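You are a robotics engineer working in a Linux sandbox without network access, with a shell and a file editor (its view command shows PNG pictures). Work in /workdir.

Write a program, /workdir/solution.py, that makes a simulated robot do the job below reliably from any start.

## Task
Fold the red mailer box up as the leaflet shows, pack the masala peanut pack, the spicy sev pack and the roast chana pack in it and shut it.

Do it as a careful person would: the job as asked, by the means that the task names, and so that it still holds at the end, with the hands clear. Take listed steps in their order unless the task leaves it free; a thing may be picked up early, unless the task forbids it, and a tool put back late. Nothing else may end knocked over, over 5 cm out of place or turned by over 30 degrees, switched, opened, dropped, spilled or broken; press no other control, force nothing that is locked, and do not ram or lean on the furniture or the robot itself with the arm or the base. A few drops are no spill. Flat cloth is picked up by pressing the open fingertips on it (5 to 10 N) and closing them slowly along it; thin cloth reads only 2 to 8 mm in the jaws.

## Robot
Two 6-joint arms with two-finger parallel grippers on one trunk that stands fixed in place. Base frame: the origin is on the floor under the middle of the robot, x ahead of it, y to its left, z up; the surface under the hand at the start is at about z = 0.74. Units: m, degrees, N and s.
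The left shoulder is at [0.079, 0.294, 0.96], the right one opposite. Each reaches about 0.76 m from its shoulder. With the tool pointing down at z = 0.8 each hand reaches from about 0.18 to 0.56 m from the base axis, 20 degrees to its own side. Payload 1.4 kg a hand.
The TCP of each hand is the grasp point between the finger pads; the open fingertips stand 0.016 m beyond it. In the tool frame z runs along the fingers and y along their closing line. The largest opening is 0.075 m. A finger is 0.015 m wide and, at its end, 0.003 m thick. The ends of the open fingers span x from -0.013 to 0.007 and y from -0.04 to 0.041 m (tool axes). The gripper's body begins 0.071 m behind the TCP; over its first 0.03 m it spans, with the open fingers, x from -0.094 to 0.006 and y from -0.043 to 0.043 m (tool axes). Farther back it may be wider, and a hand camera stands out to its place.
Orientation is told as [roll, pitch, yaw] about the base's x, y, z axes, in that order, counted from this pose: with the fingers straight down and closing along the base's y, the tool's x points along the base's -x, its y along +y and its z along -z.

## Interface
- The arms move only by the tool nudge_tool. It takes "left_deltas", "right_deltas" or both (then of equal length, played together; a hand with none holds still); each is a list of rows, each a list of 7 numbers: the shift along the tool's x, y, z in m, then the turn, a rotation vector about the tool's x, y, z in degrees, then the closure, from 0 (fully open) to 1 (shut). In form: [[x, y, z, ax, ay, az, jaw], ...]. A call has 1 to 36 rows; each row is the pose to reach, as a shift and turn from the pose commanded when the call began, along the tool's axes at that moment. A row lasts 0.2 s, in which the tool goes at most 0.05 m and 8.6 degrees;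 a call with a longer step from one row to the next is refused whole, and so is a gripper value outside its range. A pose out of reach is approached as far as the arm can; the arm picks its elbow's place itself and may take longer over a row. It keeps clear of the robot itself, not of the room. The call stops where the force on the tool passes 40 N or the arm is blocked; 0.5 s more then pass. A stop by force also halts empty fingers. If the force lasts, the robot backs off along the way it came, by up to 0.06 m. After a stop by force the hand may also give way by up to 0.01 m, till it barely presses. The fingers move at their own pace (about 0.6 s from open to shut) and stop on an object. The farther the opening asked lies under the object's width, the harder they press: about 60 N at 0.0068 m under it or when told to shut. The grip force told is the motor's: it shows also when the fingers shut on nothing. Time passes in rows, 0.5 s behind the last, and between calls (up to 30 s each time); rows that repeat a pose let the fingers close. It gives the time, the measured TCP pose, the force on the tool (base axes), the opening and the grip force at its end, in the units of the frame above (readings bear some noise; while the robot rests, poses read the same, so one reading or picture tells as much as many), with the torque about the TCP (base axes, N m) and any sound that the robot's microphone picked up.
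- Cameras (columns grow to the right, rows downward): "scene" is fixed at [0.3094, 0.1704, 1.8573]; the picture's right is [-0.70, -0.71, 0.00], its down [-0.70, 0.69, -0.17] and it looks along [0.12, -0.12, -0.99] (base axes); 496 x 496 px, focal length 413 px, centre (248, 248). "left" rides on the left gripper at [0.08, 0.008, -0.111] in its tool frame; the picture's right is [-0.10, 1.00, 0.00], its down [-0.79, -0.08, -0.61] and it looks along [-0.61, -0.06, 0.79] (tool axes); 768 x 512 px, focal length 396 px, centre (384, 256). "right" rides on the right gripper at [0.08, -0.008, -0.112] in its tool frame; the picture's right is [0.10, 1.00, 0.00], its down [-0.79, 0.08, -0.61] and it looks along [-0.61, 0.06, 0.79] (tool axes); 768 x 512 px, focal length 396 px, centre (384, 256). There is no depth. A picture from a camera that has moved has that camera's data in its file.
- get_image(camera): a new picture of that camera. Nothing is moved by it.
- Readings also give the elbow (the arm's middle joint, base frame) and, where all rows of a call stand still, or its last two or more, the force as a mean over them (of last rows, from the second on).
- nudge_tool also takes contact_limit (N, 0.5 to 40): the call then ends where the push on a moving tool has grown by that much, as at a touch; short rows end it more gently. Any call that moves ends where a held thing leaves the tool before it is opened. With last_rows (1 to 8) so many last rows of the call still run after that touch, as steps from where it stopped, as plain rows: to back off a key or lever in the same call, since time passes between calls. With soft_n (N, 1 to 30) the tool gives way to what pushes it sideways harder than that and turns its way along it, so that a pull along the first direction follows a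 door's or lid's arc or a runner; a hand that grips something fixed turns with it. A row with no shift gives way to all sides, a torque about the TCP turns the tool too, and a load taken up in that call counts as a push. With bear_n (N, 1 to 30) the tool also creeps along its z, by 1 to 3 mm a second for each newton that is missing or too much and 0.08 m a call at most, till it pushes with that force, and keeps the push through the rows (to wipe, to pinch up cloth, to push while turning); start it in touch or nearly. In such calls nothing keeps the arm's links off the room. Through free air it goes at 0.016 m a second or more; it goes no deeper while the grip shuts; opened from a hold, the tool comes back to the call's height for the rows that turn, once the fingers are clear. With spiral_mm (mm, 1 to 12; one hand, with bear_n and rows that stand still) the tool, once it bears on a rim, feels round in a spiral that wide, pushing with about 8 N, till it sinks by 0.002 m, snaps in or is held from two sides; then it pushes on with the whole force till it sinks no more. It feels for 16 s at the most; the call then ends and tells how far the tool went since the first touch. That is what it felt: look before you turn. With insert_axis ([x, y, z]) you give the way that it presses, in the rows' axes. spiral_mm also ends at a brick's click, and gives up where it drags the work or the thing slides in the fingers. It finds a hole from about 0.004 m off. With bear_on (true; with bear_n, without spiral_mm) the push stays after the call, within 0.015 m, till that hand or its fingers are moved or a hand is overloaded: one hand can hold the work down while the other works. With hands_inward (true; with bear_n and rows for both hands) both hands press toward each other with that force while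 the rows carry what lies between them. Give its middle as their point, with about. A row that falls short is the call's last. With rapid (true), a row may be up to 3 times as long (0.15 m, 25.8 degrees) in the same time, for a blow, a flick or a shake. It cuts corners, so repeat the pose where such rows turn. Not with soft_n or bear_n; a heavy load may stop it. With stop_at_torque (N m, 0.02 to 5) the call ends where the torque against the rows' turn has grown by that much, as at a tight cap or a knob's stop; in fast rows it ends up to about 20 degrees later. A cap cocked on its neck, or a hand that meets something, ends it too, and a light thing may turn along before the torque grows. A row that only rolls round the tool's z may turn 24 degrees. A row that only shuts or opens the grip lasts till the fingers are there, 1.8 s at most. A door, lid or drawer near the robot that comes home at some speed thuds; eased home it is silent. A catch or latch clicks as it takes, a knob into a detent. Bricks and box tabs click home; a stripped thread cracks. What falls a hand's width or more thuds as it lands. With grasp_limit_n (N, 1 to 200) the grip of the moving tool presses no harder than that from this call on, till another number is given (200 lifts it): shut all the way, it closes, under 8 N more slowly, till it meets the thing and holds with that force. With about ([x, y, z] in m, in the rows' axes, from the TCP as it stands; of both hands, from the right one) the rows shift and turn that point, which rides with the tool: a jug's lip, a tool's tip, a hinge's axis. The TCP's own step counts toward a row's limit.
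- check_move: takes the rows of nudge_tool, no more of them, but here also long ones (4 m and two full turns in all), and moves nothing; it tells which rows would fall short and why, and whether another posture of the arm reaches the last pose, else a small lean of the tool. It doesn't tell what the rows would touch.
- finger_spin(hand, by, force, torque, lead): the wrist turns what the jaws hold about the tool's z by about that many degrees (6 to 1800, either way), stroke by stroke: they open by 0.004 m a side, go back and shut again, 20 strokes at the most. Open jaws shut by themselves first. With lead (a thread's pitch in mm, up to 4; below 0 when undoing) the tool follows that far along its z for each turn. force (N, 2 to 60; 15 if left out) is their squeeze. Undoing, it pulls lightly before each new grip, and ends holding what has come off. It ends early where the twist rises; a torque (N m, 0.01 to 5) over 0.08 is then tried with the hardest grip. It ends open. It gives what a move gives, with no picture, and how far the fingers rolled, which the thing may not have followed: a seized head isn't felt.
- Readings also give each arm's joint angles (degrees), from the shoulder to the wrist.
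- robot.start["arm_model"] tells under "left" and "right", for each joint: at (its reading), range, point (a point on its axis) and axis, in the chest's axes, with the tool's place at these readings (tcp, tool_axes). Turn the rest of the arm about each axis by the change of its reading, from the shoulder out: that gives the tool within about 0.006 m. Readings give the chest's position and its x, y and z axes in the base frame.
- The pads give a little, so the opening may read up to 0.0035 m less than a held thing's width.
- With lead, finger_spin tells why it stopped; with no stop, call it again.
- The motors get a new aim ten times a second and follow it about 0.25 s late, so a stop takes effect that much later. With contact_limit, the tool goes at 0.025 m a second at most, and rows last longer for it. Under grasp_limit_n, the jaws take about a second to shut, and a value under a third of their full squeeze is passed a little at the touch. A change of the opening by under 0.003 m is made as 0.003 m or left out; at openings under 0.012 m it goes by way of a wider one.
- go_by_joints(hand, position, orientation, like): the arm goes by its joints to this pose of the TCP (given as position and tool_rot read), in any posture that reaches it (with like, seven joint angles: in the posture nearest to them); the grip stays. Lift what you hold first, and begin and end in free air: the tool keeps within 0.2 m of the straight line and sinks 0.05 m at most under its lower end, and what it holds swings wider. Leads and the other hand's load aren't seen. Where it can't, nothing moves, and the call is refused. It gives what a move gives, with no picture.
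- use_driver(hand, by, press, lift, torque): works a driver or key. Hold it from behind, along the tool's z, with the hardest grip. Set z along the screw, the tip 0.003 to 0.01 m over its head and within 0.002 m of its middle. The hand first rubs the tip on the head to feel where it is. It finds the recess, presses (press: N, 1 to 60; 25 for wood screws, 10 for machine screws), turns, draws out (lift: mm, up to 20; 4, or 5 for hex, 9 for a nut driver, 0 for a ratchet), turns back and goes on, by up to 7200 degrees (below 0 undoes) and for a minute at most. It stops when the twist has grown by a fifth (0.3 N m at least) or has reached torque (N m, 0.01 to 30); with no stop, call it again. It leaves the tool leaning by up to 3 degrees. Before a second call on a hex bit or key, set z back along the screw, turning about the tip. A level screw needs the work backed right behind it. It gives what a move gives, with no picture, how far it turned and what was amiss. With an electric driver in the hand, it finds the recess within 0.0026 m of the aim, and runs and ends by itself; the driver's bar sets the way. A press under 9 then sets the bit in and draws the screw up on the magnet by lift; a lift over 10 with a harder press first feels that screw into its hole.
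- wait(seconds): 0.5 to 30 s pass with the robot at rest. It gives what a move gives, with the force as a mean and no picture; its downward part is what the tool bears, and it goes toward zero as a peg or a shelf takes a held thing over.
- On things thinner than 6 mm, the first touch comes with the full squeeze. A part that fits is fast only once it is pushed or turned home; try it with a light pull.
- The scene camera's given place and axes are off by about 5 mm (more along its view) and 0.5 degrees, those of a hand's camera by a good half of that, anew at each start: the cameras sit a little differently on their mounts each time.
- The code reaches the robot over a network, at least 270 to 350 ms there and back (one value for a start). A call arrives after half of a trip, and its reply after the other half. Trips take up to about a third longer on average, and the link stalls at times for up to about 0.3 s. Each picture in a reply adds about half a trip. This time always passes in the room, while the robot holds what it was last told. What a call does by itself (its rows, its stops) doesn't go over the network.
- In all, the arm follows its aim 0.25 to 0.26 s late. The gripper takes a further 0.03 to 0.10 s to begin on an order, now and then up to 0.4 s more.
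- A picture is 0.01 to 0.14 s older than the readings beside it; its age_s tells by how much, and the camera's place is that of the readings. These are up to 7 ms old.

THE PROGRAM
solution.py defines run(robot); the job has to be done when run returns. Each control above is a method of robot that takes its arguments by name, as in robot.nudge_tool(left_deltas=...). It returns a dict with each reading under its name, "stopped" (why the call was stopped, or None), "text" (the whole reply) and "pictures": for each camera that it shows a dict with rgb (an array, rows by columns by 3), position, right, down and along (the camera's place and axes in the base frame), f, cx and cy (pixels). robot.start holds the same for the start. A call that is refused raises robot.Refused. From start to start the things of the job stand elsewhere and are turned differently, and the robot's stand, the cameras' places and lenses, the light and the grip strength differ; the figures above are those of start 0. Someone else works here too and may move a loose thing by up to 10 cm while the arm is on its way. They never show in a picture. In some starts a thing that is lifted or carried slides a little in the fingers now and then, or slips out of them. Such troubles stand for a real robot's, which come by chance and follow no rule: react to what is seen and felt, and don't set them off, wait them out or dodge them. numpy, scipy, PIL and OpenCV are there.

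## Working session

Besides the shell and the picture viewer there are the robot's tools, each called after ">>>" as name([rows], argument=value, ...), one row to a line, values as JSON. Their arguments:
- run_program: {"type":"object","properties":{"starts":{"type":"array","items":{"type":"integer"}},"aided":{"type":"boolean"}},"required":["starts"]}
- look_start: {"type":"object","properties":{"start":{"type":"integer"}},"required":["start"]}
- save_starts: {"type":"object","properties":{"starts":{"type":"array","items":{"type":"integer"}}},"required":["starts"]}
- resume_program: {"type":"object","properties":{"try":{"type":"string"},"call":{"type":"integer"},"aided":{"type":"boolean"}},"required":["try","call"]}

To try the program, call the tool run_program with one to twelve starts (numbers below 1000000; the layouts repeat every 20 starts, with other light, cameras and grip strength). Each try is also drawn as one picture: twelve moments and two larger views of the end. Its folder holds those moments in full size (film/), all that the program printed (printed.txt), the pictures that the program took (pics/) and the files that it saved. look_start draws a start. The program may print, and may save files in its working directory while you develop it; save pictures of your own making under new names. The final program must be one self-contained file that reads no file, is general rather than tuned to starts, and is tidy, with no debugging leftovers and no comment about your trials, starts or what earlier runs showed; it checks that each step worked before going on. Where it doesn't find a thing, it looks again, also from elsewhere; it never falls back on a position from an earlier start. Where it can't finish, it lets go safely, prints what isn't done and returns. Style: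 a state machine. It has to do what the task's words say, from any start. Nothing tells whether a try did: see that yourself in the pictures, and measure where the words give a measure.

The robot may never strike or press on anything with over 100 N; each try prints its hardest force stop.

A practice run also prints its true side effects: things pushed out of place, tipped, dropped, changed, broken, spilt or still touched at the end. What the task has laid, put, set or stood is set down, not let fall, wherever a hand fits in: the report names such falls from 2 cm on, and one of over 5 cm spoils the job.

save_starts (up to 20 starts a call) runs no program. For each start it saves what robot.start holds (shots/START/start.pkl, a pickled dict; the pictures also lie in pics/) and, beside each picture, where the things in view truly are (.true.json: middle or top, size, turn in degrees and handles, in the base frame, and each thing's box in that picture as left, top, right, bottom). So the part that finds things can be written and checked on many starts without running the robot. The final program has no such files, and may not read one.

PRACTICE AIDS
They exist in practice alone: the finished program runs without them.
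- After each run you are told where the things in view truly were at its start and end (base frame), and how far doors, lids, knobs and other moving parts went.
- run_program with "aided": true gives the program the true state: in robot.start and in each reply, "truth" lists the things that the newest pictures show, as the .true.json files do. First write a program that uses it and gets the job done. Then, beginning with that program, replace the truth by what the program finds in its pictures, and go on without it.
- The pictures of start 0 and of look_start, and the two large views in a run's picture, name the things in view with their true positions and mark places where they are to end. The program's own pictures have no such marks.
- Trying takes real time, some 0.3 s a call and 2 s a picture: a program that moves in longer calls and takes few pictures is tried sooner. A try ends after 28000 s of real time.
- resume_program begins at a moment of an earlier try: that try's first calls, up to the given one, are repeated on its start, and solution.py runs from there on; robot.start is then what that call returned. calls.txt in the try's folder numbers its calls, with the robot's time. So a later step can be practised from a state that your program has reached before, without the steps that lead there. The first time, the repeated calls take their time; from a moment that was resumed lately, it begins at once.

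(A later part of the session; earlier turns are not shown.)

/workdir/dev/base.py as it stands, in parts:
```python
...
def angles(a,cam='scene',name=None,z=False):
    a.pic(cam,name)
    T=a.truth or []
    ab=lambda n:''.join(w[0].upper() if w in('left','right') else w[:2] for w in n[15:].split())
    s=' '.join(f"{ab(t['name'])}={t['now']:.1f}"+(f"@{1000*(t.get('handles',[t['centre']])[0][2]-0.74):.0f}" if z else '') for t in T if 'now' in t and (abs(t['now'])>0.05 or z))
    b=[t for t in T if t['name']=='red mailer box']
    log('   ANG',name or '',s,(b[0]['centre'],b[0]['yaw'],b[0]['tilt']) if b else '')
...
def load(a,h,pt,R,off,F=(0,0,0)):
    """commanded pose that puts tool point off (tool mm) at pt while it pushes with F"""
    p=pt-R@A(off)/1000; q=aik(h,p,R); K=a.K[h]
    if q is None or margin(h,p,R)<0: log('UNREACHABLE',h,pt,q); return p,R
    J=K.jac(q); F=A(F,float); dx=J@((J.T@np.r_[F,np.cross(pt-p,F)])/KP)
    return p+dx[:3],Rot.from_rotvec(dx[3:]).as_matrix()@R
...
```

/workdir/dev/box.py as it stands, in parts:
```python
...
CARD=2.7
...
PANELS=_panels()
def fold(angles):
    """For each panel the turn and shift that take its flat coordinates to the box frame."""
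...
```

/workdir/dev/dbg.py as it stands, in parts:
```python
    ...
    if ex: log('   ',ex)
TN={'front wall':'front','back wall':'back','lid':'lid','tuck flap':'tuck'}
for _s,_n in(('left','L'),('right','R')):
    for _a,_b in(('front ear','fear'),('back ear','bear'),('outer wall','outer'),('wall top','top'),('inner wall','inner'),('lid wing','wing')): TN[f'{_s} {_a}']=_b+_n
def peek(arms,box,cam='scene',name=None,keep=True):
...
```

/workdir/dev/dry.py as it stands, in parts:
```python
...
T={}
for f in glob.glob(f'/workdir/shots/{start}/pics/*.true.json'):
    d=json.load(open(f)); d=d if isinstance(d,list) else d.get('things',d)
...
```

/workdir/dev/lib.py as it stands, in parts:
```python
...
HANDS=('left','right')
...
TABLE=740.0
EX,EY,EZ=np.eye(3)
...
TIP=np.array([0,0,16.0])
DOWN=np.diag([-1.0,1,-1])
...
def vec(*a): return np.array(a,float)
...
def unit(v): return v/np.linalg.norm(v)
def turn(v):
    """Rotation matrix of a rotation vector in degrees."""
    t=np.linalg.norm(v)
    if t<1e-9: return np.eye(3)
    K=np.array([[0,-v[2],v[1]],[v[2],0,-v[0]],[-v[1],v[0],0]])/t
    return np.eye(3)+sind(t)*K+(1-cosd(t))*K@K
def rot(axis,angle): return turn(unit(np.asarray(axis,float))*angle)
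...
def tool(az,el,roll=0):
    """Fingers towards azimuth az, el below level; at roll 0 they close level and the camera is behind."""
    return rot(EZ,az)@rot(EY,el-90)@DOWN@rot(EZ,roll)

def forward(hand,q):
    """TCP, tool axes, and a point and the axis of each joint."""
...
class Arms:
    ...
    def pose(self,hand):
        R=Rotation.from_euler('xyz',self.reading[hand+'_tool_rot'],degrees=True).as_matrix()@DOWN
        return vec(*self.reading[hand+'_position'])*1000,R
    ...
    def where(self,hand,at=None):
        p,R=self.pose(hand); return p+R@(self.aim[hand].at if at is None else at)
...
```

View /tmp/m.png

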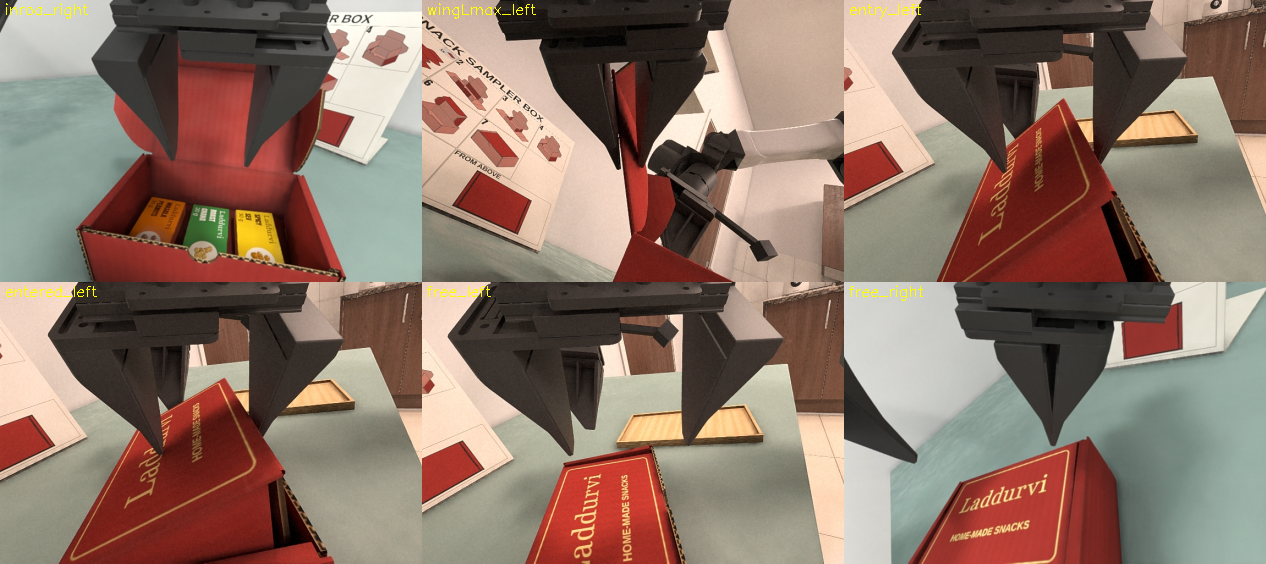

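```bash
cd /workdir; sed -n 1,45p dev/geo.py; python3 - <<'E'
import pickle,glob,collections,json
fs=glob.glob('runs/0[4-7]*/*.pkl'); print(len(fs),collections.Counter(f.rsplit('_',1)[1] for f in fs))
d=pickle.load(open('runs/075_start0/tuck_right.pkl','rb')); print({k:(v if k!='rgb' else v.shape) for k,v in d['pic'].items()}); print(d['read'].keys()); print(d['truth'][:2])
s=pickle.load(open('shots/3/start.pkl','rb')); print(s['pictures'].keys(), s['text'][:600])
E
ls shots/3/pics
```

```text
"""offline clearance model and preview"""
import sys,pickle,numpy as np,cv2
sys.path.insert(0,'/workdir/dev')
exec(open('/workdir/dev/lib.py').read()); exec(open('/workdir/dev/box.py').read()); A=np.array
def boxpts(x,y,z,s=10):
    g=np.meshgrid(*[np.linspace(a,b,max(2,int(abs(b-a)/s)+1)) for a,b in(x,y,z)],indexing='ij'); P=np.stack(g,-1).reshape(-1,3)
    return P[np.isin(P[:,0],x)|np.isin(P[:,1],y)|np.isin(P[:,2],z)]
def cyl(a,b,r,s=12):
    a=A(a,float);b=A(b,float);d=b-a;L=np.linalg.norm(d);d/=L;u=np.cross(d,[.3,.5,.8]);u/=np.linalg.norm(u);v=np.cross(d,u)
    return A([a+d*l+r*(u*np.cos(t)+v*np.sin(t)) for l in np.linspace(0,L,max(2,int(L/s)+1)) for t in np.linspace(0,2*np.pi,max(5,int(6.3*r/s)),endpoint=False)])
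def _finger():
    P=[]
    for z in np.linspace(16,-58,20):
        lo=np.interp(-z,[-16,58],[-5,-94]); t=np.interp(-z,[-16,45,58],[2.5,24,24])
        for x in np.linspace(lo,6,max(3,int((6-lo)/4))): P+=[(x,0,z),(x,t,z)]
        for y in np.linspace(0,t,max(2,int(t/4)))[1:-1]: P+=[(lo,y,z),(6,y,z)]
    return A(P)
FING=_finger()
BODY=np.vstack([boxpts((-94,6),(-43,43),(-85,-58),7),cyl((-44,0,-85),(-44,0,-195),29),boxpts((-94,-70),(-15,15),(-105,-85))])
def hand(h,jaw):
    w=37.5*(1-jaw); cy=8 if h=='left' else -8
    cam=np.vstack([boxpts((68,100),(cy-15,cy+15),(-132,-103),7),cyl((-15,0,-120),(80,cy,-120),6)])
    return {'tip':np.vstack([FING*[1,s,1]+[0,s*w,0] for s in(1,-1)]),'body':BODY,'cam':cam}
def armpts(h,p,R,jaw):
    """world mm"""
    out={k:p+v@R.T for k,v in hand(h,jaw).items()}
    q=inverse(h,p,R)
    if q is not None:
        _,_,P,AX=forward(h,q); n=AX[1]; up=AX[4]*SIDE[h]; W=P[4]
        out['wrist']=np.vstack([cyl(W+up*30,W+up*85,29),cyl(P[3]-n*35,P[3]+n*35,33),cyl(P[3],W+up*55,22)])
        out['arm']=np.vstack([cyl(P[2],P[3],38,18),cyl(P[1],P[2],38,18)])
    return out
def pdist(P,poly):
    poly=A(poly,float); a=poly; b=np.roll(poly,-1,0); d=b-a
    t=np.clip(((P[:,None]-a)*d).sum(-1)/np.maximum((d*d).sum(-1),1e-9),0,1); D=np.linalg.norm(P[:,None]-a-t[...,None]*d,axis=-1).min(1)
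    c=((a[:,1]>P[:,1:2])!=(b[:,1]>P[:,1:2]))&(P[:,:1]<a[:,0]+(P[:,1:2]-a[:,1])*d[:,0]/np.where(d[:,1]==0,1e-9,d[:,1]))
    return np.where(c.sum(1)%2==1,0,D)
def clear(pts,O,th,ang,lim=12):
    """list of (distance, part, panel) below lim; tip parts are split into end and finger"""
    B=rot([0,0,1],th); T=fold(ang); res=[]
    for k,P in pts.items():
        Q=(P-A(O))@B
        if Q[:,2].min()<lim: res.append((round(Q[:,2].min(),1),k,'table'))
        for n,(R,t) in T.items():
            L=(Q-t)@R; m=np.abs(L[:,2]-1.35)<lim+2
258 Counter({'left.pkl': 176, 'right.pkl': 74, 'scene.pkl': 8})
{'position': array([ 0.4249, -0.151 ,  0.9433]), 'right': array([-0.8153,  0.2122, -0.5386]), 'down': array([-0.5613, -0.0617,  0.8253]), 'along': array([0.142 , 0.9752, 0.1694]), 'f': 396.2, 'cx': 384.0, 'cy': 256.0, 'age_s': 0.035, 'rgb': (512, 768, 3)}
dict_keys(['stopped', 'text', 'time', 'left_position', 'left_tool_rot', 'left_wrist_force', 'left_wrist_torque', 'left_grip_width', 'left_grip_force', 'left_joint angles', 'left_elbow', 'right_position', 'right_tool_rot', 'right_wrist_force', 'right_wrist_torque', 'right_grip_width', 'right_grip_force', 'right_joint angles', 'right_elbow', "right joints allow a turn about the tool's z of", 'chest position', 'chest axes', 'truth'])
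[{'name': 'red mailer box', 'centre': [0.416, 0.143, 0.742], 'size': [0.186, 0.113, 0.003], 'yaw': -106.0, 'tilt': 0, 'foot_top_z': [0.74, 0.744]}, {'name': 'masala peanut pack', 'centre': [0.352, -0.226, 0.757], 'size': [0.078, 0.042, 0.018], 'yaw': -77.0, 'tilt': 0, 'foot_top_z': [0.748, 0.766]}]
dict_keys(['scene', 'right', 'left']) time: 0.0
left_position: [0.2505, 0.1074, 1.0148]
left_tool_rot: [-0.3, 0.1, -0.2]
left_wrist_force: [-1.1, 0.1, 0.2]
left_wrist_torque: [0.06, -0.03, 0.01]
left_grip_width: 0.075
left_grip_force: 0.1
left_joint angles: [39.3, 7.2, 0.0, 89.0, 83.7, 89.7, 39.1]
left_elbow: [0.101, 0.266, 1.2219]
right_position: [0.3292, -0.5215, 0.952]
right_tool_rot: [-1.0, 0.1, -0.1]
right_wrist_force: [0.5, -0.9, -0.4]
right_wrist_torque: [-0.02, 0.02, 0.0]
right_grip_width: 0.075
right_grip_force: 0.0
right_joint angles: [-34.9, 24.5, 0.0, 81.1, 73.9, 90.9, -34.8]
right_elbow: [0.166, -0.3741, 1.1999]
chest
000_left.json
000_left.png
000_left.true.json
000_right.json
000_right.png
000_right.true.json
000_scene.json
000_scene.png
000_scene.true.json
```

```bash
cd /workdir; cat > dev/see.py <<'E'
# ---------------------------------------------------------------- seeing
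import cv2
from scipy.ndimage import map_coordinates, uniform_filter1d
NAMES=list(PANELS)
def _rims():
    """A map of the flat blank, and points along each panel's edges with the way out and whether the edge is cut."""
    chart=np.full((600,600),-1,np.int32); rows=[]
    for k,(_,_,poly) in enumerate(PANELS.values()):
        cv2.fillPoly(chart,[np.round((np.array(poly)+300)*16).astype(np.int32)],k,shift=4)
    for k,(_,_,poly) in enumerate(PANELS.values()):
        poly=np.array(poly); ahead=np.roll(poly,-1,0); sense=np.sign(np.sum(poly[:,0]*ahead[:,1]-poly[:,1]*ahead[:,0]))
        for a,b in zip(poly,ahead):
            n=int(np.linalg.norm(b-a)/6); out=sense*unit(b-a)[::-1]*(1,-1)
            for p in a+np.outer((np.arange(n)+.5)/max(n,1),b-a):
                x,y=np.round(p+2*out+300).astype(int); rows.append((k,*p,*out,chart[y,x]<0))
    rows=np.array(rows); flat=np.zeros((len(rows),1))
    return chart,rows[:,0].astype(int),np.c_[rows[:,1:3],flat],np.c_[rows[:,3:5],flat],rows[:,5]>0
CHART,RIM_PANEL,RIM,RIM_OUT,RIM_CUT=_rims()
def _block(x,y,z): return np.array(np.meshgrid(x,y,z),float).reshape(3,-1).T
def hand_parts(hand,width):
    """Corners of the convex parts of a gripper in the tool frame: fingers, body, motor, camera."""
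    finger=np.r_[_block((-6,6),(0,3),16),_block((-80,6),(0,24),-45),_block((-95,6),(0,24),-58)]
    return [(finger+(0,width/2,0))*(1,s,1) for s in(1,-1)]+[_block((-95,8),(-46,46),(-58,-88)),_block((-74,-14),(-30,30),(-85,-195)),
            np.r_[_block((66,102),(-24,24),(-133,-100)),_block(-15,(-6,6),-120)]]
class View:
    """A picture: where its camera is said to be, how red each pixel is, and which pixels the robot hides."""
    def __init__(self,camera,picture,reading):
        self.camera=camera; self.rgb=cv2.GaussianBlur(picture['rgb'].astype(np.float32),(0,0),0.8)
        r,g,b=self.rgb.transpose(2,0,1); self.red=np.clip((r-g-np.abs(g-b))/(r+12),0,1)
        self.f,self.centre=picture['f'],vec(picture['cx'],picture['cy'])-0.5
        self.eye=vec(*picture['position'])*1000,np.c_[picture['right'],picture['down'],picture['along']]
        self.hidden=np.zeros(self.red.shape,np.uint8)
        for hand in HANDS:
            p,R=tool_pose(reading,hand); parts=[p+P@R.T for P in hand_parts(hand,reading[hand+'_grip_width']*1000)]
            joints=forward(hand,np.delete(reading[hand+'_joint angles'],2))[2]
            if hand==camera: self.tool=p,R; parts,slack=parts[:3],3
            else:
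                parts+=[np.r_[a+BALL*45,b+BALL*45] for a,b in zip(joints[1:4],joints[2:5])]; slack=12
            for P in parts:
                P=(P[:,None]+BALL*slack).reshape(-1,3); P=P[(P-self.eye[0])@self.eye[1][:,2]>12]
                if len(P)>2: cv2.fillConvexPoly(self.hidden,cv2.convexHull(self.pixels(P,self.eye).astype(np.int32)),1)
    def pixels(self,P,eye):
        Q=(P-eye[0])@eye[1]
        return self.centre+self.f*Q[...,:2]/np.maximum(Q[...,2:],5)
    def rays(self,pixels,eye): return np.c_[(pixels-self.centre)/self.f,np.ones(len(pixels))]@eye[1].T
BALL=np.array([unit(v) for v in _block((-1,0,1),(-1,0,1),(-1,0,1)) if v.any()])
def tool_pose(reading,hand):
    R=Rotation.from_euler('xyz',reading[hand+'_tool_rot'],degrees=True).as_matrix()@DOWN
    return vec(*reading[hand+'_position'])*1000,R
def frames(pose,angles):
    """Turn and shift of every panel in the room; pose is x, y, yaw, lift and the tilts about the box's x and y."""
    B=rot(EZ,pose[2])@turn(vec(pose[4],pose[5],0)); T=fold(angles)
    return B@np.array([T[n][0] for n in NAMES]),np.array([T[n][1] for n in NAMES])@B.T+(pose[0],pose[1],TABLE+pose[3])
def facing(Rs,ts,at): return np.where(np.einsum('kj,kj->k',at-ts,Rs[:,:,2])>CARD/2,CARD,0.0)
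def nearest_card(Rs,ts,at,rays):
    """How far along each ray it first meets the card."""
    C=np.einsum('kj,kji->ki',at-ts,Rs)[:,None]; D=rays@Rs
    s=(facing(Rs,ts,at)[:,None]-C[...,2])/(D[...,2]+1e-9)
    x,y=np.clip(np.round(C[...,:2]+s[...,None]*D[...,:2]+300),0,599).astype(int).transpose(2,0,1)
    return np.where((CHART[y,x]==np.arange(len(Rs))[:,None])&(s>0),s,np.inf).min(0)
def expected_edges(view,eye,Rs,ts):
    """The rim points at which red should end in this view: their numbers, flat places, pixels and outward ways."""
    R,t=Rs[RIM_PANEL],ts[RIM_PANEL]; face=facing(Rs,ts,eye[0])[RIM_PANEL]; flat=RIM+np.outer(face,EZ)
    place=lambda q:np.einsum('nij,nj->ni',R,q)+t
    P=place(flat); u=view.pixels(P,eye); depth=(P-eye[0])@eye[1][:,2]
    way=view.pixels(place(flat+np.cross(EZ,RIM_OUT)),eye)-u; n=way[:,::-1]*(1,-1); n/=np.linalg.norm(n,axis=1)[:,None]+1e-9
    spread=np.sum((view.pixels(place(flat+RIM_OUT),eye)-u)*n,1); n*=np.sign(spread)[:,None]
    cut=np.sum((view.pixels(place(RIM+np.outer(CARD-face,EZ)),eye)-u)*n,1)*RIM_CUT
    inside=(depth>30)&(u>4).all(1)&(u<np.array(view.red.shape[::-1])-5).all(1)
    k=np.flatnonzero(inside); k=k[view.hidden[u[k,1].astype(int),u[k,0].astype(int)]==0]
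    within,beyond=(nearest_card(Rs,ts,eye[0],view.rays(u[k]+by*n[k],eye)) for by in(-2.5,2.5))
    seen=np.isfinite(within)&(within>depth[k]-2.5/(np.abs(spread[k])+0.02)-3)
    k=k[seen&(np.isinf(beyond)|((cut[k]>2)&(beyond>depth[k])))]
    return k,flat[k],u[k],n[k]
def found_edges(view,u,n,reach):
    """How far out from each pixel red really ends, and whether it does so clearly."""
    t=np.arange(-reach-3,reach+4.0); x,y=(u[:,None]+t[:,None]*n[:,None]).transpose(2,0,1)
    red=map_coordinates(view.red,(y,x),order=1,mode='nearest'); hid=map_coordinates(view.hidden,(y,x),order=0,cval=1)
    level=np.minimum(red,0.55); drop=(level[:,:-4]+level[:,1:-3]-level[:,3:-1]-level[:,4:])/2
    drop*=(hid[:,:-4]+hid[:,4:]==0)&(red[:,:-4]>0.3)
    best=1+np.argmax((drop*(1-0.4*(t[2:-2]/reach)**2))[:,1:-1],1); i=np.arange(len(u))
    a,b,c=(drop[i,best+d] for d in(-1,0,1))
    return t[best+2]+np.clip((a-c)/np.minimum(2*(a-2*b+c),-1e-3),-1,1),b>0.17
def silhouette(view,eye,Rs,ts,scale):
    image=np.zeros(np.array(view.red.shape)//scale,np.uint8)
    for R,t,(_,_,poly) in zip(Rs,ts,PANELS.values()):
        P=np.c_[poly,np.full(len(poly),CARD/2)]@R.T+t
        cv2.fillPoly(image,[np.clip(((view.pixels(P,eye)+.5)/scale-.5)*8,-3e4,3e4).astype(np.int32)],1,shift=3)
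    return image
E
cat > dev/v1.py <<'E'
"""free 6-dof camera error per picture, box from truth"""
import sys,pickle,glob,json,os,time; os.chdir('/tmp')
for f in ('lib','box','see'): exec(open(f'/workdir/dev/{f}.py').read())
np.set_printoptions(precision=1,suppress=True,linewidth=200)
TN={'front wall':'front','back wall':'back','lid':'lid','tuck flap':'tuck'}
for _s,_n in(('left','L'),('right','R')):
    for _a,_b in(('front ear','fear'),('back ear','bear'),('outer wall','outer'),('wall top','top'),('inner wall','inner'),('lid wing','wing')): TN[f'{_s} {_a}']=_b+_n
def eye_of(view,e):
    piv=view.eye[0] if view.camera=='scene' else view.tool[0]+view.tool[1]@TIP; Q=turn(e[3:])
    return piv+e[:3]+Q@(view.eye[0]-piv),Q@view.eye[1]
def shift_search(view,e,Rs,ts,most):
    sc=4 if view.camera!='scene' else 1; eye=eye_of(view,e); S=silhouette(view,eye,Rs,ts,sc).astype(np.float32)
    W=cv2.resize(np.clip((view.red-0.36)*8,-1,1)*(1-view.hidden),S.shape[::-1],interpolation=cv2.INTER_AREA); m=most//sc
    k=np.ones((2*m+1,)*2); c=cv2.matchTemplate(np.pad(W,m),S,cv2.TM_CCORR); y,x=np.unravel_index(c.argmax(),c.shape)
    return vec(x-m,y-m)*sc
def fit(view,pose,angles,free=(),sig=(6,6,6,4,4,4)):
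    x=np.r_[np.zeros(6),pose,[angles.get(n,0) for n in free]]; x0=x.copy(); S=np.r_[sig,.3,.3,.3,.3,.3,.3,[5]*len(free)]
    def model(x): return eye_of(view,x[:6]),*frames(x[6:12],{**angles,**dict(zip(free,x[12:]))})
    d=shift_search(view,x[:6],*model(x)[1:],60 if view.camera!='scene' else 10)
    for reach in (0,28,20,14,10,7,5,4,3,3) if view.camera!='scene' else (0,6,4,3,3,3):
        k,flat,u,n=expected_edges(view,*model(x))
        if len(k)<10: return None
        off,ok=found_edges(view,u,n,reach) if reach else (n@d,np.ones(len(k),bool))
        def res(x):
            eye,Rs,ts=model(x); p=RIM_PANEL[k[ok]]
            return np.sum((view.pixels(np.einsum('nij,nj->ni',Rs[p],flat[ok])+ts[p],eye)-u[ok])*n[ok],1)-off[ok]
        r=res(x); J=np.array([(res(x+1e-2*v)-r)*100 for v in np.eye(len(x))]).T; dx=np.zeros(len(x)); s=max(reach/4,1) if reach else 15
        for it in range(6):
            w=1/(1+((r+J@dx)/(s*(1+3*(it<2))))**2)**2/(3*s)**2
            H=J.T@(w[:,None]*J)+np.diag(S**-2.); dx=-np.linalg.solve(H,J.T@(w*r)+(x-x0)/S**2)
        x=x+dx
    r=res(x); return dict(x=x,sd=np.sqrt(np.diag(np.linalg.inv(H))),n=len(k),good=np.sum(np.abs(r)<1.5)/len(k),rms=np.median(np.abs(r)),model=model(x))
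def overlay(view,model,label=''):
    im=np.clip(view.rgb[...,::-1]*(1-0.35*view.hidden[...,None]*vec(1,1,0)),0,255).astype(np.uint8).copy()
    k,flat,u,n=expected_edges(view,*model); off,ok=found_edges(view,u,n,3)
    for p,o,g in zip(u,off,ok): cv2.circle(im,tuple(int(v*16) for v in p),24,(0,255,0) if g and abs(o)<1.5 else (255,0,255),-1,shift=4)
    if view.camera!='scene': im=im[::-1,::-1].copy()
    else: im=np.pad(im,((8,8),(136,136),(0,0)))
    cv2.putText(im,label,(5,22),0,0.7,(0,255,255),2); return im
def sheet(ims,cols,scale,out='/tmp/m.png'):
    while len(ims)%cols: ims.append(ims[0]*0)
    cv2.imwrite(out,cv2.resize(np.vstack([np.hstack(ims[i:i+cols]) for i in range(0,len(ims),cols)]),None,fx=scale,fy=scale,interpolation=cv2.INTER_AREA))
def truth_of(start):
    T={}
    for f in glob.glob(f'/workdir/shots/{start}/pics/*.true.json'):
        d=json.load(open(f))
        for t in (d if isinstance(d,list) else d.get('things',d)): T[t['name']]=t
    return T
if __name__=='__main__':
    ims=[]
    for st in range(20):
        s=pickle.load(open(f'/workdir/shots/{st}/start.pkl','rb')); b=truth_of(st)['red mailer box']; pose=vec(b['centre'][0]*1000,b['centre'][1]*1000,(b['yaw']+180)%180-90,0,0,0); line=f'{st:2d}'
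        for cam in('scene','left'):
            v=View(cam,s['pictures'][cam],s); t0=time.time(); r=fit(v,pose,{},sig=(6,6,6,4,4,4) if cam!='scene' else (5,5,8,.6,.6,.6))
            if r: line+=f" {cam[0]} {r['x'][:6]} n{r['n']} g{r['good']:.2f} m{r['rms']:.2f} red{np.percentile(v.red[v.red>.3],50):.2f}"; 
            if r and st in(1,2,5,9): ims.append(overlay(v,r['model'],str(st)))
        print(line)
    sheet(ims,4,0.45)
E
python3 dev/v1.py
```

```text
 0 s [ 0.3 -0.7 -0.9 -0.1  0.1 -0.2] n229 g0.99 m0.19 red0.51 l [ 1.  -0.3 -1.5  0.1  0.8  2.2] n153 g0.96 m0.19 red0.54
 1 s [ 0.6 -0.1  0.5  0.  -0.2 -0.4] n179 g0.98 m0.20 red0.50 l [-5.3 -4.3  3.7 -1.8 -3.1 -0.6] n214 g0.96 m0.23 red0.49
 2 s [-0.7 -1.9 -0.  -0.5  0.2  0.1] n171 g0.98 m0.32 red0.50 l [ 5.   0.9 -2.8 -1.1  0.7  1.8] n165 g0.94 m0.26 red0.49
 3 s [ 1.  -0.1  0.7  0.  -0.2 -0. ] n212 g0.99 m0.17 red0.53 l [ 3.   1.  -2.8 -0.6  0.2 -0.6] n177 g0.99 m0.17 red0.55
 4 s [ 0.   0.   2.3 -0.1 -0.   0.1] n190 g0.93 m0.27 red0.51 l [ 0.4  3.8 -1.8 -0.2  2.5  3.5] n140 g0.91 m0.24 red0.51
 5 s [-0.1 -0.1 -0.1 -0.1  0.1  0.1] n194 g0.95 m0.23 red0.52 l [ 2.8  1.9 -1.6  1.4 -1.4 -1.2] n150 g0.95 m0.27 red0.53
 6 s [-1.6  2.2  5.6 -0.2  0.2 -0.2] n261 g0.99 m0.21 red0.51 l [ 1.4  0.7 -3.2 -1.  -0.4  5.4] n142 g0.97 m0.15 red0.51
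 7 s [ 1.5 -0.9 -3.6 -0.1 -0.2 -0. ] n165 g0.98 m0.27 red0.51 l [-2.  -1.9 -1.3 -0.9  1.1  1.3] n146 g0.92 m0.20 red0.46
 8 s [ 0.6  1.2  1.8  0.4 -0.1  0.2] n197 g0.98 m0.14 red0.52 l [-1.1 -1.3  1.2 -0.2  0.5 -1.6] n154 g0.90 m0.25 red0.52
 9 s [ 1.3  0.3  9.1  0.  -0.5  0.4] n203 g0.98 m0.31 red0.51 l [ 2.1  3.6  2.2  2.1 -1.  -2.6] n166 g0.93 m0.30 red0.51
10 s [-1.2 -1.6  5.9 -0.2  0.1  0.1] n206 g0.99 m0.33 red0.51 l [-1.9  6.3 -1.9  2.4  1.9 -2.3] n140 g0.94 m0.16 red0.51
11 s [ 0.2  0.4  2.6  0.  -0.1  0.2] n197 g0.97 m0.25 red0.51 l [ 2.8  0.9 -2.9 -0.   1.6 -2.5] n145 g0.90 m0.18 red0.51
12 s [-2.1  0.  -4.5  0.1  0.8 -0.5] n189 g0.96 m0.22 red0.53 l [-0.  -4.7  4.4 -1.1 -5.   1.2] n160 g0.91 m0.25 red0.52
13 s [-1.1  1.1  3.3  0.3  0.2 -0.3] n173 g0.97 m0.26 red0.51 l [ 1.8 -4.4 -3.8 -1.3 -2.2  1.8] n216 g0.99 m0.20 red0.50
14 s [-0.6  1.2  1.8  0.3  0.1 -0.4] n167 g0.98 m0.18 red0.48 l [-0.5  5.7 -5.8  2.2  3.8  0.6] n156 g0.92 m0.30 red0.49
15 s [-1.3 -0.3 -6.8  0.1  0.6 -0.1] n179 g0.93 m0.18 red0.53 l [ 5.2  2.5 -1.5  2.1 -1.6  0.9] n176 g0.96 m0.17 red0.52
16 s [-0.7  0.5 -0.2  0.1  0.2  0.3] n177 g0.91 m0.28 red0.51 l [ 2.9 14.4 -2.1  4.1  6.7  2.4] n128 g0.91 m0.43 red0.52
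17 s [-0.7  0.6  2.4  0.4  0.2 -0.1] n236 g0.98 m0.26 red0.50 l [ 5.8  3.3 -5.4  0.8 -1.4  4.7] n170 g0.95 m0.15 red0.50
18 s [-0.4 -0.7  0.4 -0.   0.1  0.2] n261 g0.98 m0.16 red0.51 l [-0.7 -1.5  0.2  0.5 -0.7  0.4] n200 g0.96 m0.23 red0.51
19 s [ 0.2 -0.3 -2.5 -0.1  0.1  0.1] n224 g0.98 m0.20 red0.52 l [-0.3  4.3 -1.   0.8  2.  -0.4] n154 g0.97 m0.21 red0.50
```

View /tmp/m.png

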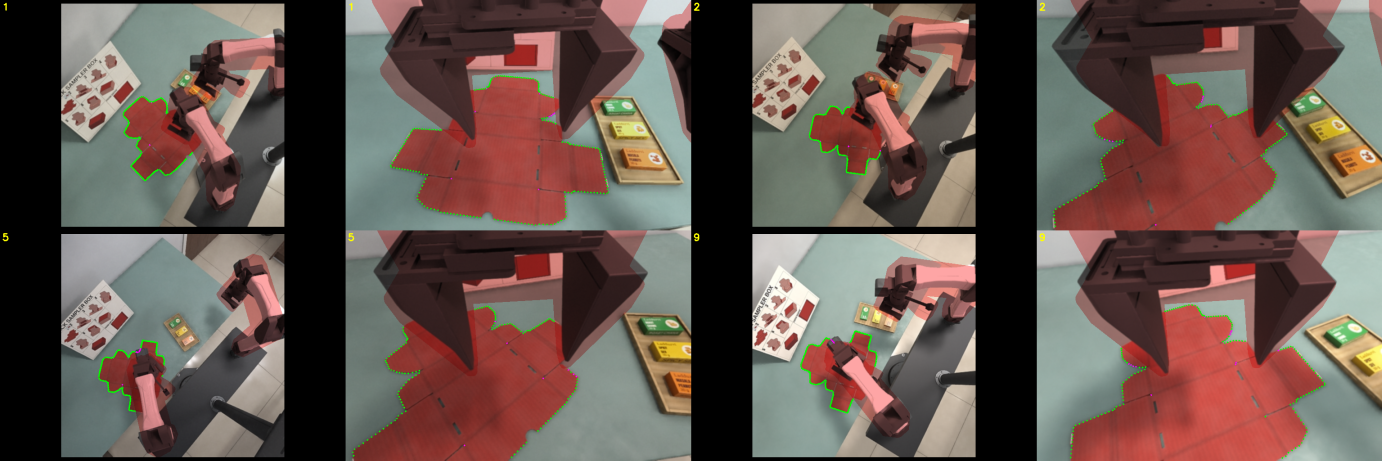

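```bash
cd /workdir; cat > dev/v2.py <<'E'
__name__='x'; exec(open('/workdir/dev/v1.py').read())
out=[]; ims=[]
for f in sorted(glob.glob('/workdir/runs/0[4-7]*/*.pkl')):
    d=pickle.load(open(f,'rb')); cam=f.rsplit('_',1)[1][:-4]
    if cam=='scene' or 'state' not in d: continue
    T=d['truth']; b=[t for t in T if t['name']=='red mailer box']
    if not b or b[0]['tilt']>0 or b[0]['centre'][2]>0.7425: continue
    b=b[0]; ang=dict(d['state']['angles']); ang.update({TN[t['name'][15:]]:t['now'] for t in T if 'now' in t})
    pose=vec(b['centre'][0]*1000,b['centre'][1]*1000,(b['yaw']+90+60)%180-60,0,0,0)
    v=View(cam,d['pic'],d['read']); r=fit(v,pose,ang,sig=(12,12,12,6,6,6))
    if not r: continue
    if r['good']>0.6 and r['n']>50 and r['sd'][:3].max()<3:
        out.append(dict(f=f[14:],cam=cam,e=r['x'][:6],sd=r['sd'][:6],q=np.delete(d['read'][cam+'_joint angles'],2),tool=v.tool,sent=d['state']['sent'][cam],push=d['state']['aim'][cam]['push'],good=r['good'],n=r['n']))
    if len(ims)<12 and f[14:17] in('051','056','069','075') and np.random.rand()<0.4: ims.append(overlay(v,r['model'],f"{f[14:17]}{f[24:-4]} {r['good']:.2f}"))
pickle.dump(out,open('/tmp/errs.pkl','wb')); print(len(out)); sheet(ims,4,0.48)
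E
time python3 dev/v2.py
```

```text
78
real	0m14.930s
user	0m14.086s
sys	0m0.189s
```

View /tmp/m.png

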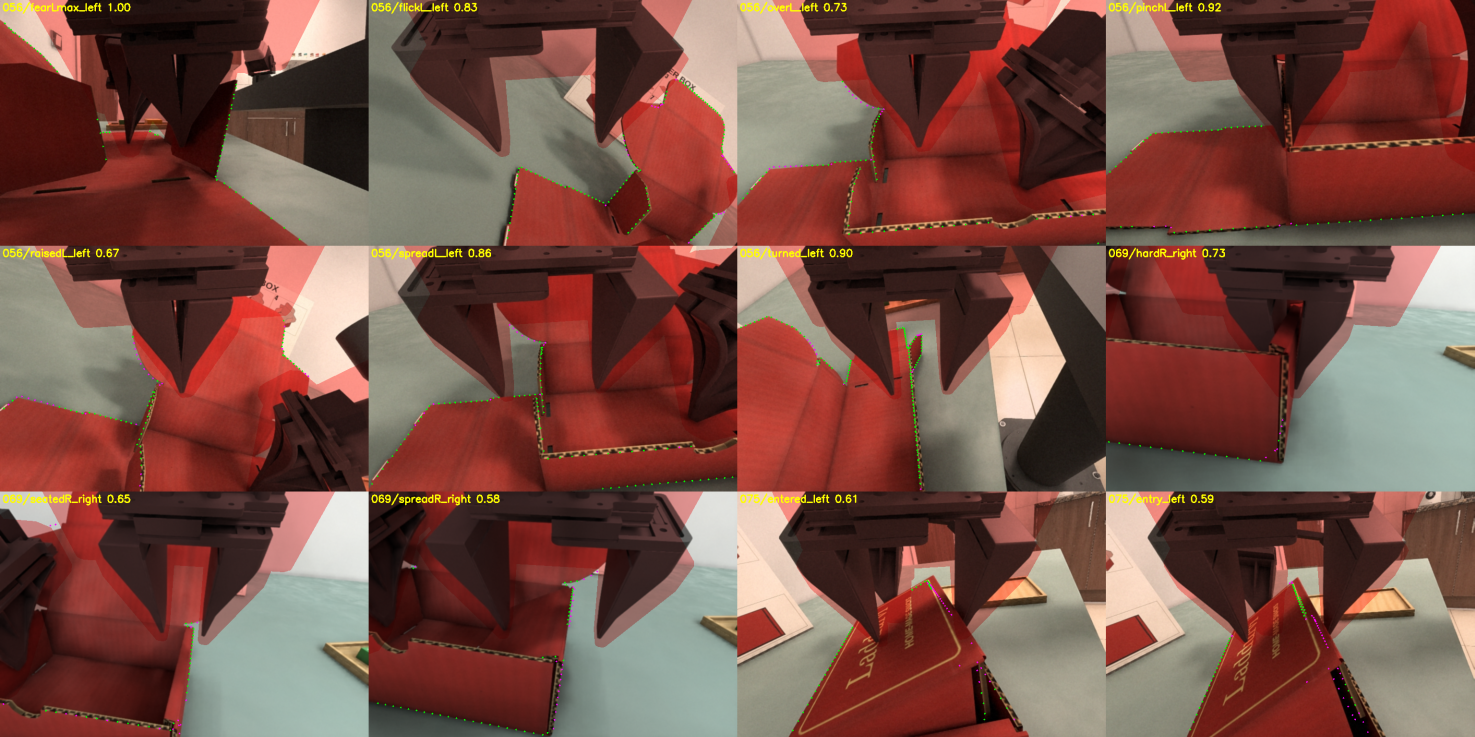

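```bash
cd /workdir; python3 - <<'E'
s=open('dev/see.py').read()
s=s.replace("""    within,beyond=(nearest_card(Rs,ts,eye[0],view.rays(u[k]+by*n[k],eye)) for by in(-2.5,2.5))
    seen=np.isfinite(within)&(within>depth[k]-2.5/(np.abs(spread[k])+0.02)-3)
    k=k[seen&(np.isinf(beyond)|((cut[k]>2)&(beyond>depth[k])))]""","""    spread=np.abs(spread[k])+0.02; by=np.maximum(2.5,1.6*spread)
    within,beyond=(nearest_card(Rs,ts,eye[0],view.rays(u[k]+(s*by)[:,None]*n[k],eye)) for s in(-1,1))
    seen=np.abs(within-depth[k])<by/spread+3
    k=k[seen&(np.isinf(beyond)|((cut[k]>2)&(beyond>depth[k])))]""")
open('dev/see.py','w').write(s)
E
python3 dev/v2.py; cat > dev/v3.py <<'E'
__name__='x'; exec(open('/workdir/dev/v1.py').read())
D=pickle.load(open('/tmp/errs.pkl','rb'))
for h in HANDS:
    E=[]; seen=set()
    for d in D:
        key=tuple(np.round(d['q']/4))
        if d['cam']==h and key not in seen and d['good']>0.7: seen.add(key); E.append(d)
    Js=[];ys=[];ws=[]
    for d in E:
        p,R,P,AX=forward(h,d['q']); tip=p+R@TIP; k=np.pi/180
        J=np.r_[np.cross(AX,tip-P).T*k,AX.T]; cam=p+R@vec(80,0,-111)
        M=np.block([[R,np.cross(R.T,tip-cam).T*k],[np.zeros((3,3)),R]])
        Js.append(np.c_[J,M]); ys.append(d['e']); ws.append(1/np.sqrt(d['sd']**2+vec(1,1,1,.5,.5,.5)**2))
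    J=np.vstack(Js); y=np.concatenate(ys); w=np.concatenate(ws); S=np.r_[[3]*6,2,2,2,.3,.3,.3]
    x=np.linalg.solve(J.T@(J*w[:,None]**2)+np.diag(S**-2.),J.T@(y*w**2)); r=(y-J@x).reshape(-1,6)
    print(h,len(E),'x',x,'raw rms',np.sqrt((np.array(ys)**2).mean(0)),'res',np.sqrt((r**2).mean(0)))
    for d,rr,Jd in zip(E,r,Js):
        dq=np.linalg.solve(Jd[:,:6].T@(Jd[:,:6]/d['sd'][:,None]**2)+np.eye(6)/4,Jd[:,:6].T@(rr/d['sd']**2))
        print(f"{d['f'][:3]}{d['f'][10:-4]:18s} q{np.round(d['q']).astype(int)} e{d['e']} r{rr} dq{dq} F{np.linalg.norm(d['push']):.0f}".replace('  ',' ').replace('  ',' '))
E
python3 dev/v3.py
```

```text
92
left 49 x [-0.3  0.4 -1.5  2.  -0.6  2.1  0.5 -1.   5.5 -0.1 -0.   0. ] raw rms [3.7 3.5 3.3 1.2 1.7 1.9] res [1.5 2.5 1.5 0.4 0.5 0.4]
056/bearL_left  q[-27 25 133 22 37 -49] e[ 1.8 -4.9 2.3 -1.7 2.1 1.6] r[-0.8 -0.5 1. -0.1 0. -0.1] dq[ 0. -0.3 0.1 0.2 -0. -0.1] F0
056/bearLmax_left  q[ -4 26 134 -9 51 -52] e[ 0.2 -6.8 -3.6 -1.6 2.8 1.5] r[-1.6 -3. -0.3 -0.1 0.7 0. ] dq[ 0.5 -0. -0.1 0.4 0.2 0.6] F2
056/closeL_left  q[ 11 19 134 4 101 21] e[ 2.4 -4.1 -3.1 -1. 0.9 2. ] r[-0.7 -2. 1.1 0.1 -0. -0.1] dq[ 0.4 -0.3 0. 0.3 0.2 0.3] F1
056/fearL_left  q[ -21 30 117 42 42 -103] e[-0.7 -3.8 0.6 -1.2 2. 1.7] r[-0.7 -0.4 0.7 0. -0.2 -0.2] dq[ 0. -0.2 0.2 0.1 0. -0.2] F0
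056/fearLmax_left  q[ -5 29 128 30 41 -96] e[ 1.3 -1.8 0.2 -0.2 2.2 2.3] r[ 1.7 1.9 0.8 0.5 -0.3 0.4] dq[-0.1 -0.4 0. -0.2 0.4 0.4] F2
056/flickL_left  q[-42 18 129 23 50 -15] e[ 5.4 -6.8 1.5 -2.4 1. 1.9] r[ 1.4 -3.5 0.5 -0.2 -0.2 0.1] dq[ 0.5 -0.3 0.4 -0.6 -0.2 0.8] F0
056/overL_left  q[ 18 14 125 21 102 28] e[ 2. -1.7 -2.7 -0. 1.3 2.6] r[-0.2 0.2 0.4 0.9 0.4 0.5] dq[ 0.4 0.3 -0.6 0.8 0.9 0.6] F3
056/restL_left  q[-41 23 119 37 34 -17] e[ 4.9 -5.1 2.9 -1.9 0.9 1.8] r[ 0.7 -1.7 -0.8 0.3 -0.8 0.2] dq[ 0.2 -0.4 0.9 -1.4 -0.2 0.4] F0
056/sinkL_left  q[ 12 18 133 9 102 22] e[ 2.2 -2.4 -2.9 -1.1 0.7 1.9] r[-0.5 -0.4 1.1 -0.1 -0.1 -0.1] dq[ 0. -0.4 0.2 0. -0.1 -0.1] F2
056/spreadL_left  q[ 12 12 130 17 100 22] e[ 2.1 -3.3 -3.1 -0.4 1.1 2.1] r[-0.2 -1.3 0.1 0.6 0.2 0.1] dq[ 0.5 0.2 -0.3 0.4 0.6 0.4] F3
056/turned_left  q[ 34 2 126 40 94 -45] e[-1.7 1.5 -5.1 -0.2 1.5 2.6] r[ 0.5 1.6 -2.4 0.2 0.3 0.4] dq[-0.3 0.5 0. -0.2 0. 0. ] F0
056/upL_left   q[-16 6 142 -3 42 26] e[ 5.3 -2.1 -1. -1.4 1.9 1.6] r[ 0.4 1.8 -2.9 0.4 -0.2 0.4] dq[-0.2 0.3 0.2 -0.4 0.4 -0.2] F2
058/bearL_left  q[-28 23 135 19 37 -46] e[ 4. -4.5 2.3 -1.9 2.5 1. ] r[ 1.2 -0.1 1.1 -0.2 0.5 -0.6] dq[ 0.2 0.4 -1. 1.4 0. -0.4] F0
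058/bearLmax_left  q[ -4 25 136 -11 52 -50] e[ 2.4 -8.1 -4.7 -1.7 3.3 0.9] r[ 0.4 -4.3 -1.2 -0.2 1.1 -0.6] dq[ 0.6 0.6 -1.2 1.4 -0.1 0.2] F2
058/fearL_left  q[ -22 29 119 40 42 -100] e[ 2.3 -5.1 0. -1.2 2.4 0.9] r[ 2.2 -1.6 0.2 0.1 0.3 -1. ] dq[ 0.6 0.5 -1. 0.9 0.3 -0.3] F0
058/fearLmax_left  q[ -5 28 130 27 41 -94] e[ 2.3 -1.6 0.1 -0.4 2.6 1.5] r[ 2.6 2.1 0.8 0.3 0.1 -0.4] dq[-0.2 0.2 -0.9 1.1 0.4 -0.5] F2
058/overL_left  q[ 12 8 132 14 94 30] e[ 5.5 0.5 -4.5 -0.9 1.2 1.8] r[ 2.6 3.1 -1.8 0.2 0. -0.2] dq[-0.5 0.6 -0.3 -0.3 -0. -0.7] F3
058/raisedL_left  q[ -5 -2 140 12 72 23] e[ 5.2 -2.1 -2.6 -1.3 1.5 1.5] r[ 1.7 1.6 -2. 0.4 -0.1 -0.2] dq[-0.1 0.6 -0.2 -0.4 0.1 -0.5] F2
058/spreadL_left  q[ 9 7 135 10 89 26] e[ 4.8 -4.8 -2.7 -1. 0.6 1.1] r[ 1.7 -1.9 -0.2 0.2 -0.7 -0.9] dq[ 0.4 0.1 0.1 -0.7 0.1 -0.6] F3
059/flatL_left  q[-44 35 134 5 34 -11] e[ 6.8 -3.5 1.5 -2.3 1.3 1.9] r[ 1.4 -1.1 -0. 0. -0.2 0.4] dq[ 0.1 -0.1 0.4 -1. -0.1 0.7] F0
059/raisedL_left  q[ -6 -2 138 16 80 16] e[ 3.5 -3. -3.1 -1.1 1.1 2.6] r[ 0.5 0.2 -1.6 0.4 -0.1 0.7] dq[ 0.3 0.1 0.3 -0.6 0.8 0.7] F2
059/sinkL_left  q[ 13 16 134 8 103 27] e[ 2. -2.4 -1.3 -0.4 0.7 2.8] r[-1.1 -0.5 2.6 0.7 -0.1 0.8] dq[ 0.6 -0.5 -0. 0.8 1. 1. ] F2
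059/spreadL_left  q[ 12 12 134 12 102 27] e[ 3.2 -2. -3.4 -0.9 0.9 2.9] r[ 0.3 -0.1 0.2 0.2 0. 0.9] dq[ 0.2 0.1 -0.2 0.3 0.5 0.9] F3
060/closeL_left  q[ 11 17 136 5 102 26] e[ 1. -2.4 -1.7 -0.3 0.8 2.7] r[-2.2 -0.4 2.4 0.8 -0.1 0.7] dq[ 0.6 -0.7 0.2 0.7 1.1 0.9] F1
060/upL_left   q[ 12 0 133 25 102 27] e[ 3.2 -0.9 -5.6 -1.1 0.8 1.8] r[ 1.1 0.9 -3. -0. -0.1 -0.2] dq[-0.3 0.5 0.3 -0.9 -0.2 -0.4] F0
061/flatL_left  q[-44 35 134 5 34 -11] e[ 6.6 -3.3 1.6 -2.3 1.3 1.9] r[ 1.2 -0.9 0.1 0. -0.2 0.4] dq[ 0.1 -0.1 0.4 -1. -0.1 0.7] F0
062/c16L_left   q[ 10 18 134 4 100 25] e[ 2.3 -2.9 -2.4 -1.1 0.9 2.3] r[-1. -0.9 1.7 0.1 -0. 0.3] dq[ 0.2 -0.4 0.1 0.4 0.2 0.4] F0
062/closeL_left  q[ 10 18 134 5 100 25] e[ 2.7 -1.5 -3.3 -1. 0.8 2.1] r[-0.5 0.6 0.7 0.1 -0.2 0.1] dq[ 0. -0.3 0.2 -0. 0.2 0.1] F1
062/nudged_left  q[-19 42 111 16 34 -2] e[ 5.8 -0.3 3.2 -1.4 2. 1.4] r[ 2.4 3.7 0.9 0.2 -0.3 -0. ] dq[-0.4 0.1 -0.7 0.7 0. -0.6] F3
062/overL_left  q[ 11 8 131 19 101 26] e[ 3.8 -1.3 -4.1 -1. 0.8 2.1] r[ 1.2 0.5 -1.1 0.1 -0.1 0.1] dq[-0.1 0.3 -0.1 -0.3 0.1 0. ] F2
062/raisedL_left  q[ -6 -1 137 17 80 16] e[ 3.5 -2.8 -2.7 -1.1 0.9 2. ] r[ 0.6 0.4 -1.2 0.4 -0.3 0.1] dq[ 0.2 0. 0.3 -0.7 0.4 0. ] F2
062/sinkL_left  q[ 12 18 132 9 102 27] e[ 2.8 -2.7 -2.7 -1. 0.8 1.9] r[-0.2 -0.9 1.2 0.1 -0. -0.1] dq[ 0.2 -0.2 -0. 0.3 0.1 0.1] F2
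062/spreadL_left  q[ 11 14 132 13 102 26] e[ 3.4 -4.1 -3.6 -1.1 0.9 2. ] r[ 0.7 -2.3 0. -0.1 0. -0.1] dq[ 0.3 0.2 -0.3 0.1 0. 0.3] F3
062/upL_left   q[ 12 2 131 25 102 27] e[ 4.4 -2. -5.3 -0.8 0.7 2. ] r[ 2.3 -0.2 -2.8 0.3 -0.2 -0.1] dq[ 0.1 0.7 -0.1 -0.7 0.3 -0.1] F0
062/upright_left  q[-36 43 101 52 35 -34] e[ 7.5 -4.5 3.4 -1.5 1.3 0.9] r[ 4.5 -0.5 -0.5 0.2 -0.8 -0.8] dq[ 0.5 0.5 -0.9 0. -0.2 -0.5] F0
064/c16L_left   q[ 16 22 129 13 111 27] e[ 2.8 -1.2 -3.9 -0.8 0.5 2.2] r[ 0.1 -0.2 0.4 0.2 -0.1 0.1] dq[ 0.1 -0. -0. 0.1 0.2 0.2] F0
064/flatL_left  q[-42 36 131 8 34 -12] e[ 6. -2.1 4.2 -2. 1.5 1.3] r[ 0.8 0.5 2.6 0.3 -0. -0.1] dq[ 0.1 -0.6 -0.1 0.4 0.2 0. ] F0
064/overL_left  q[ 12 8 131 18 102 26] e[ 3.9 -1.6 -4.3 -0.9 0.7 2.2] r[ 1.3 0.2 -1.3 0.2 -0.2 0.2] dq[ 0.1 0.3 -0. -0.4 0.3 0.1] F2
064/pinchL_left  q[ 16 22 128 13 111 27] e[ 2.3 -2.5 -2.6 -0.7 0.4 2.4] r[-0.4 -1.6 1.7 0.3 -0.1 0.3] dq[ 0.4 -0.3 -0.1 0.4 0.4 0.6] F0
064/raisedL_left  q[ -6 0 136 16 79 15] e[ 3.4 -3.3 -2.7 -1.1 0.9 2. ] r[ 0.5 -0.1 -1.3 0.5 -0.3 0.1] dq[ 0.3 -0. 0.4 -0.7 0.6 0.2] F2
064/spreadL_left  q[ 11 14 132 13 102 26] e[ 4. -3.7 -3.8 -1. 0.8 2. ] r[ 1.2 -1.9 -0.2 0. -0.1 -0. ] dq[ 0.3 0.2 -0.2 -0.1 0.1 0.2] F3
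065/p1_left   q[ 9 20 134 4 101 24] e[ 3. -0.7 -3.7 -1.1 0.9 1.5] r[-0.4 1.2 0.5 0. 0. -0.5] dq[-0.2 -0.2 0.1 -0. -0.1 -0.7] F0
066/seatedL_left  q[ 9 7 129 22 101 24] e[ 2.4 -3. -3.5 -0.8 0.7 1.8] r[ 0.1 -1.2 -0.7 0.3 -0.2 -0.2] dq[ 0.4 0.1 0.2 -0.3 0.3 0. ] F0
072/poseD_left  q[ 32 7 123 36 111 55] e[ 2.3 -1.1 -2.8 -0.7 2. 2.4] r[ 0.2 0. -0.3 -0. 1.2 0.3] dq[-0.3 0.6 -0.7 0.8 -0.5 0.1] F0
074/end_left   q[ 43 8 119 21 92 -20] e[-3.7 6. -6.7 -0.3 1.1 2.4] r[-3.6 8. -3.2 0.2 -0.6 0.6] dq[-0.4 -1. 1.8 -0.5 0.3 0. ] F0
074/half_left   q[ 32 6 118 21 77 -24] e[ 0.9 5.2 -3.6 -0.9 3.6 1.9] r[ 1.4 8. -0.9 -0.3 1.6 0.2] dq[-1.6 0.1 -0.3 1.2 -1.4 -0.4] F2
075/half_left   q[ 29 7 117 22 76 -25] e[-0.4 3.5 -3.9 -1.6 3.5 1.5] r[ 0.3 6.4 -1.4 -1. 1.4 -0.2] dq[-1.5 0. 0.1 0.6 -1.8 -0.5] F2
075/wingL50_left  q[ 19 -29 165 -15 95 22] e[ 4. -0.6 -5.6 -1.8 1.8 0.2] r[-1.3 3.4 -4.3 -0.1 0.3 -0.7] dq[-1.2 0. 0.7 -0.4 -1.5 -0.7] F0
075/wingL_left  q[-24 21 152 -38 11 -16] e[ 3.6 -2.9 2.3 -1.1 3.1 -0.1] r[-0.3 0.6 1.1 0.7 0.6 -0.4] dq[ 0.1 -0.5 -0. 0.6 0.3 0.2] F0
right 6 x [ 0.8 -0.3  0.4 -1.   0.2 -2.9  3.8 -2.  -1.4  0.2  0.3  0.1] raw rms [4.3 2.5 2.2 0.9 2.3 2.9] res [1.  2.  1.3 0.6 0.6 0.2]
058/held_right  q[ 49 43 95 17 67 -53] e[ 4.1 5.3 3.8 1. -2.9 2.6] r[ 1.5 2.6 2.7 0.6 -0.4 -0.3] dq[ 0.1 -0.2 -0. -0.5 0.1 0.3] F15
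060/upL_right   q[ 49 43 94 17 66 -52] e[ 2.4 -0. 2. -0.5 -2.3 2.9] r[-0.2 -2.7 1. -0.9 0.2 0. ] dq[-0. -0.2 -0.3 1.2 0.4 -0.2] F15
072/inmas_right  q[47 34 86 31 85 25] e[-5.8 0.9 -1.2 -0.7 -1.5 3. ] r[-0.9 1.2 -0.8 -0.2 0.2 -0.1] dq[ 0.2 0.2 -0.2 0.2 0.1 0.3] F0
074/free_right  q[24 46 74 46 54 3] e[-4.2 -2.9 -2.6 0.8 -3.6 2.6] r[-1. -2.9 -0.4 0.7 -1.1 -0.4] dq[-0.3 -0.8 1.6 -1.1 -0.1 -0.4] F0
075/inmas_right  q[53 37 80 40 98 18] e[-4.1 0.1 -0.3 -1.1 -0.5 3.3] r[-0.1 0.7 -1. -0.4 0.7 0.2] dq[-0.1 0.6 -0.9 0.8 -0.4 -0.1] F0
075/inspi_right  q[45 33 86 36 94 10] e[-4.3 0.5 0.9 -1.1 -1.5 3. ] r[-1.2 0.9 0.3 -0.4 -0.2 -0.2] dq[ 0.3 0. -0.1 0.2 0.5 0.3] F0
```

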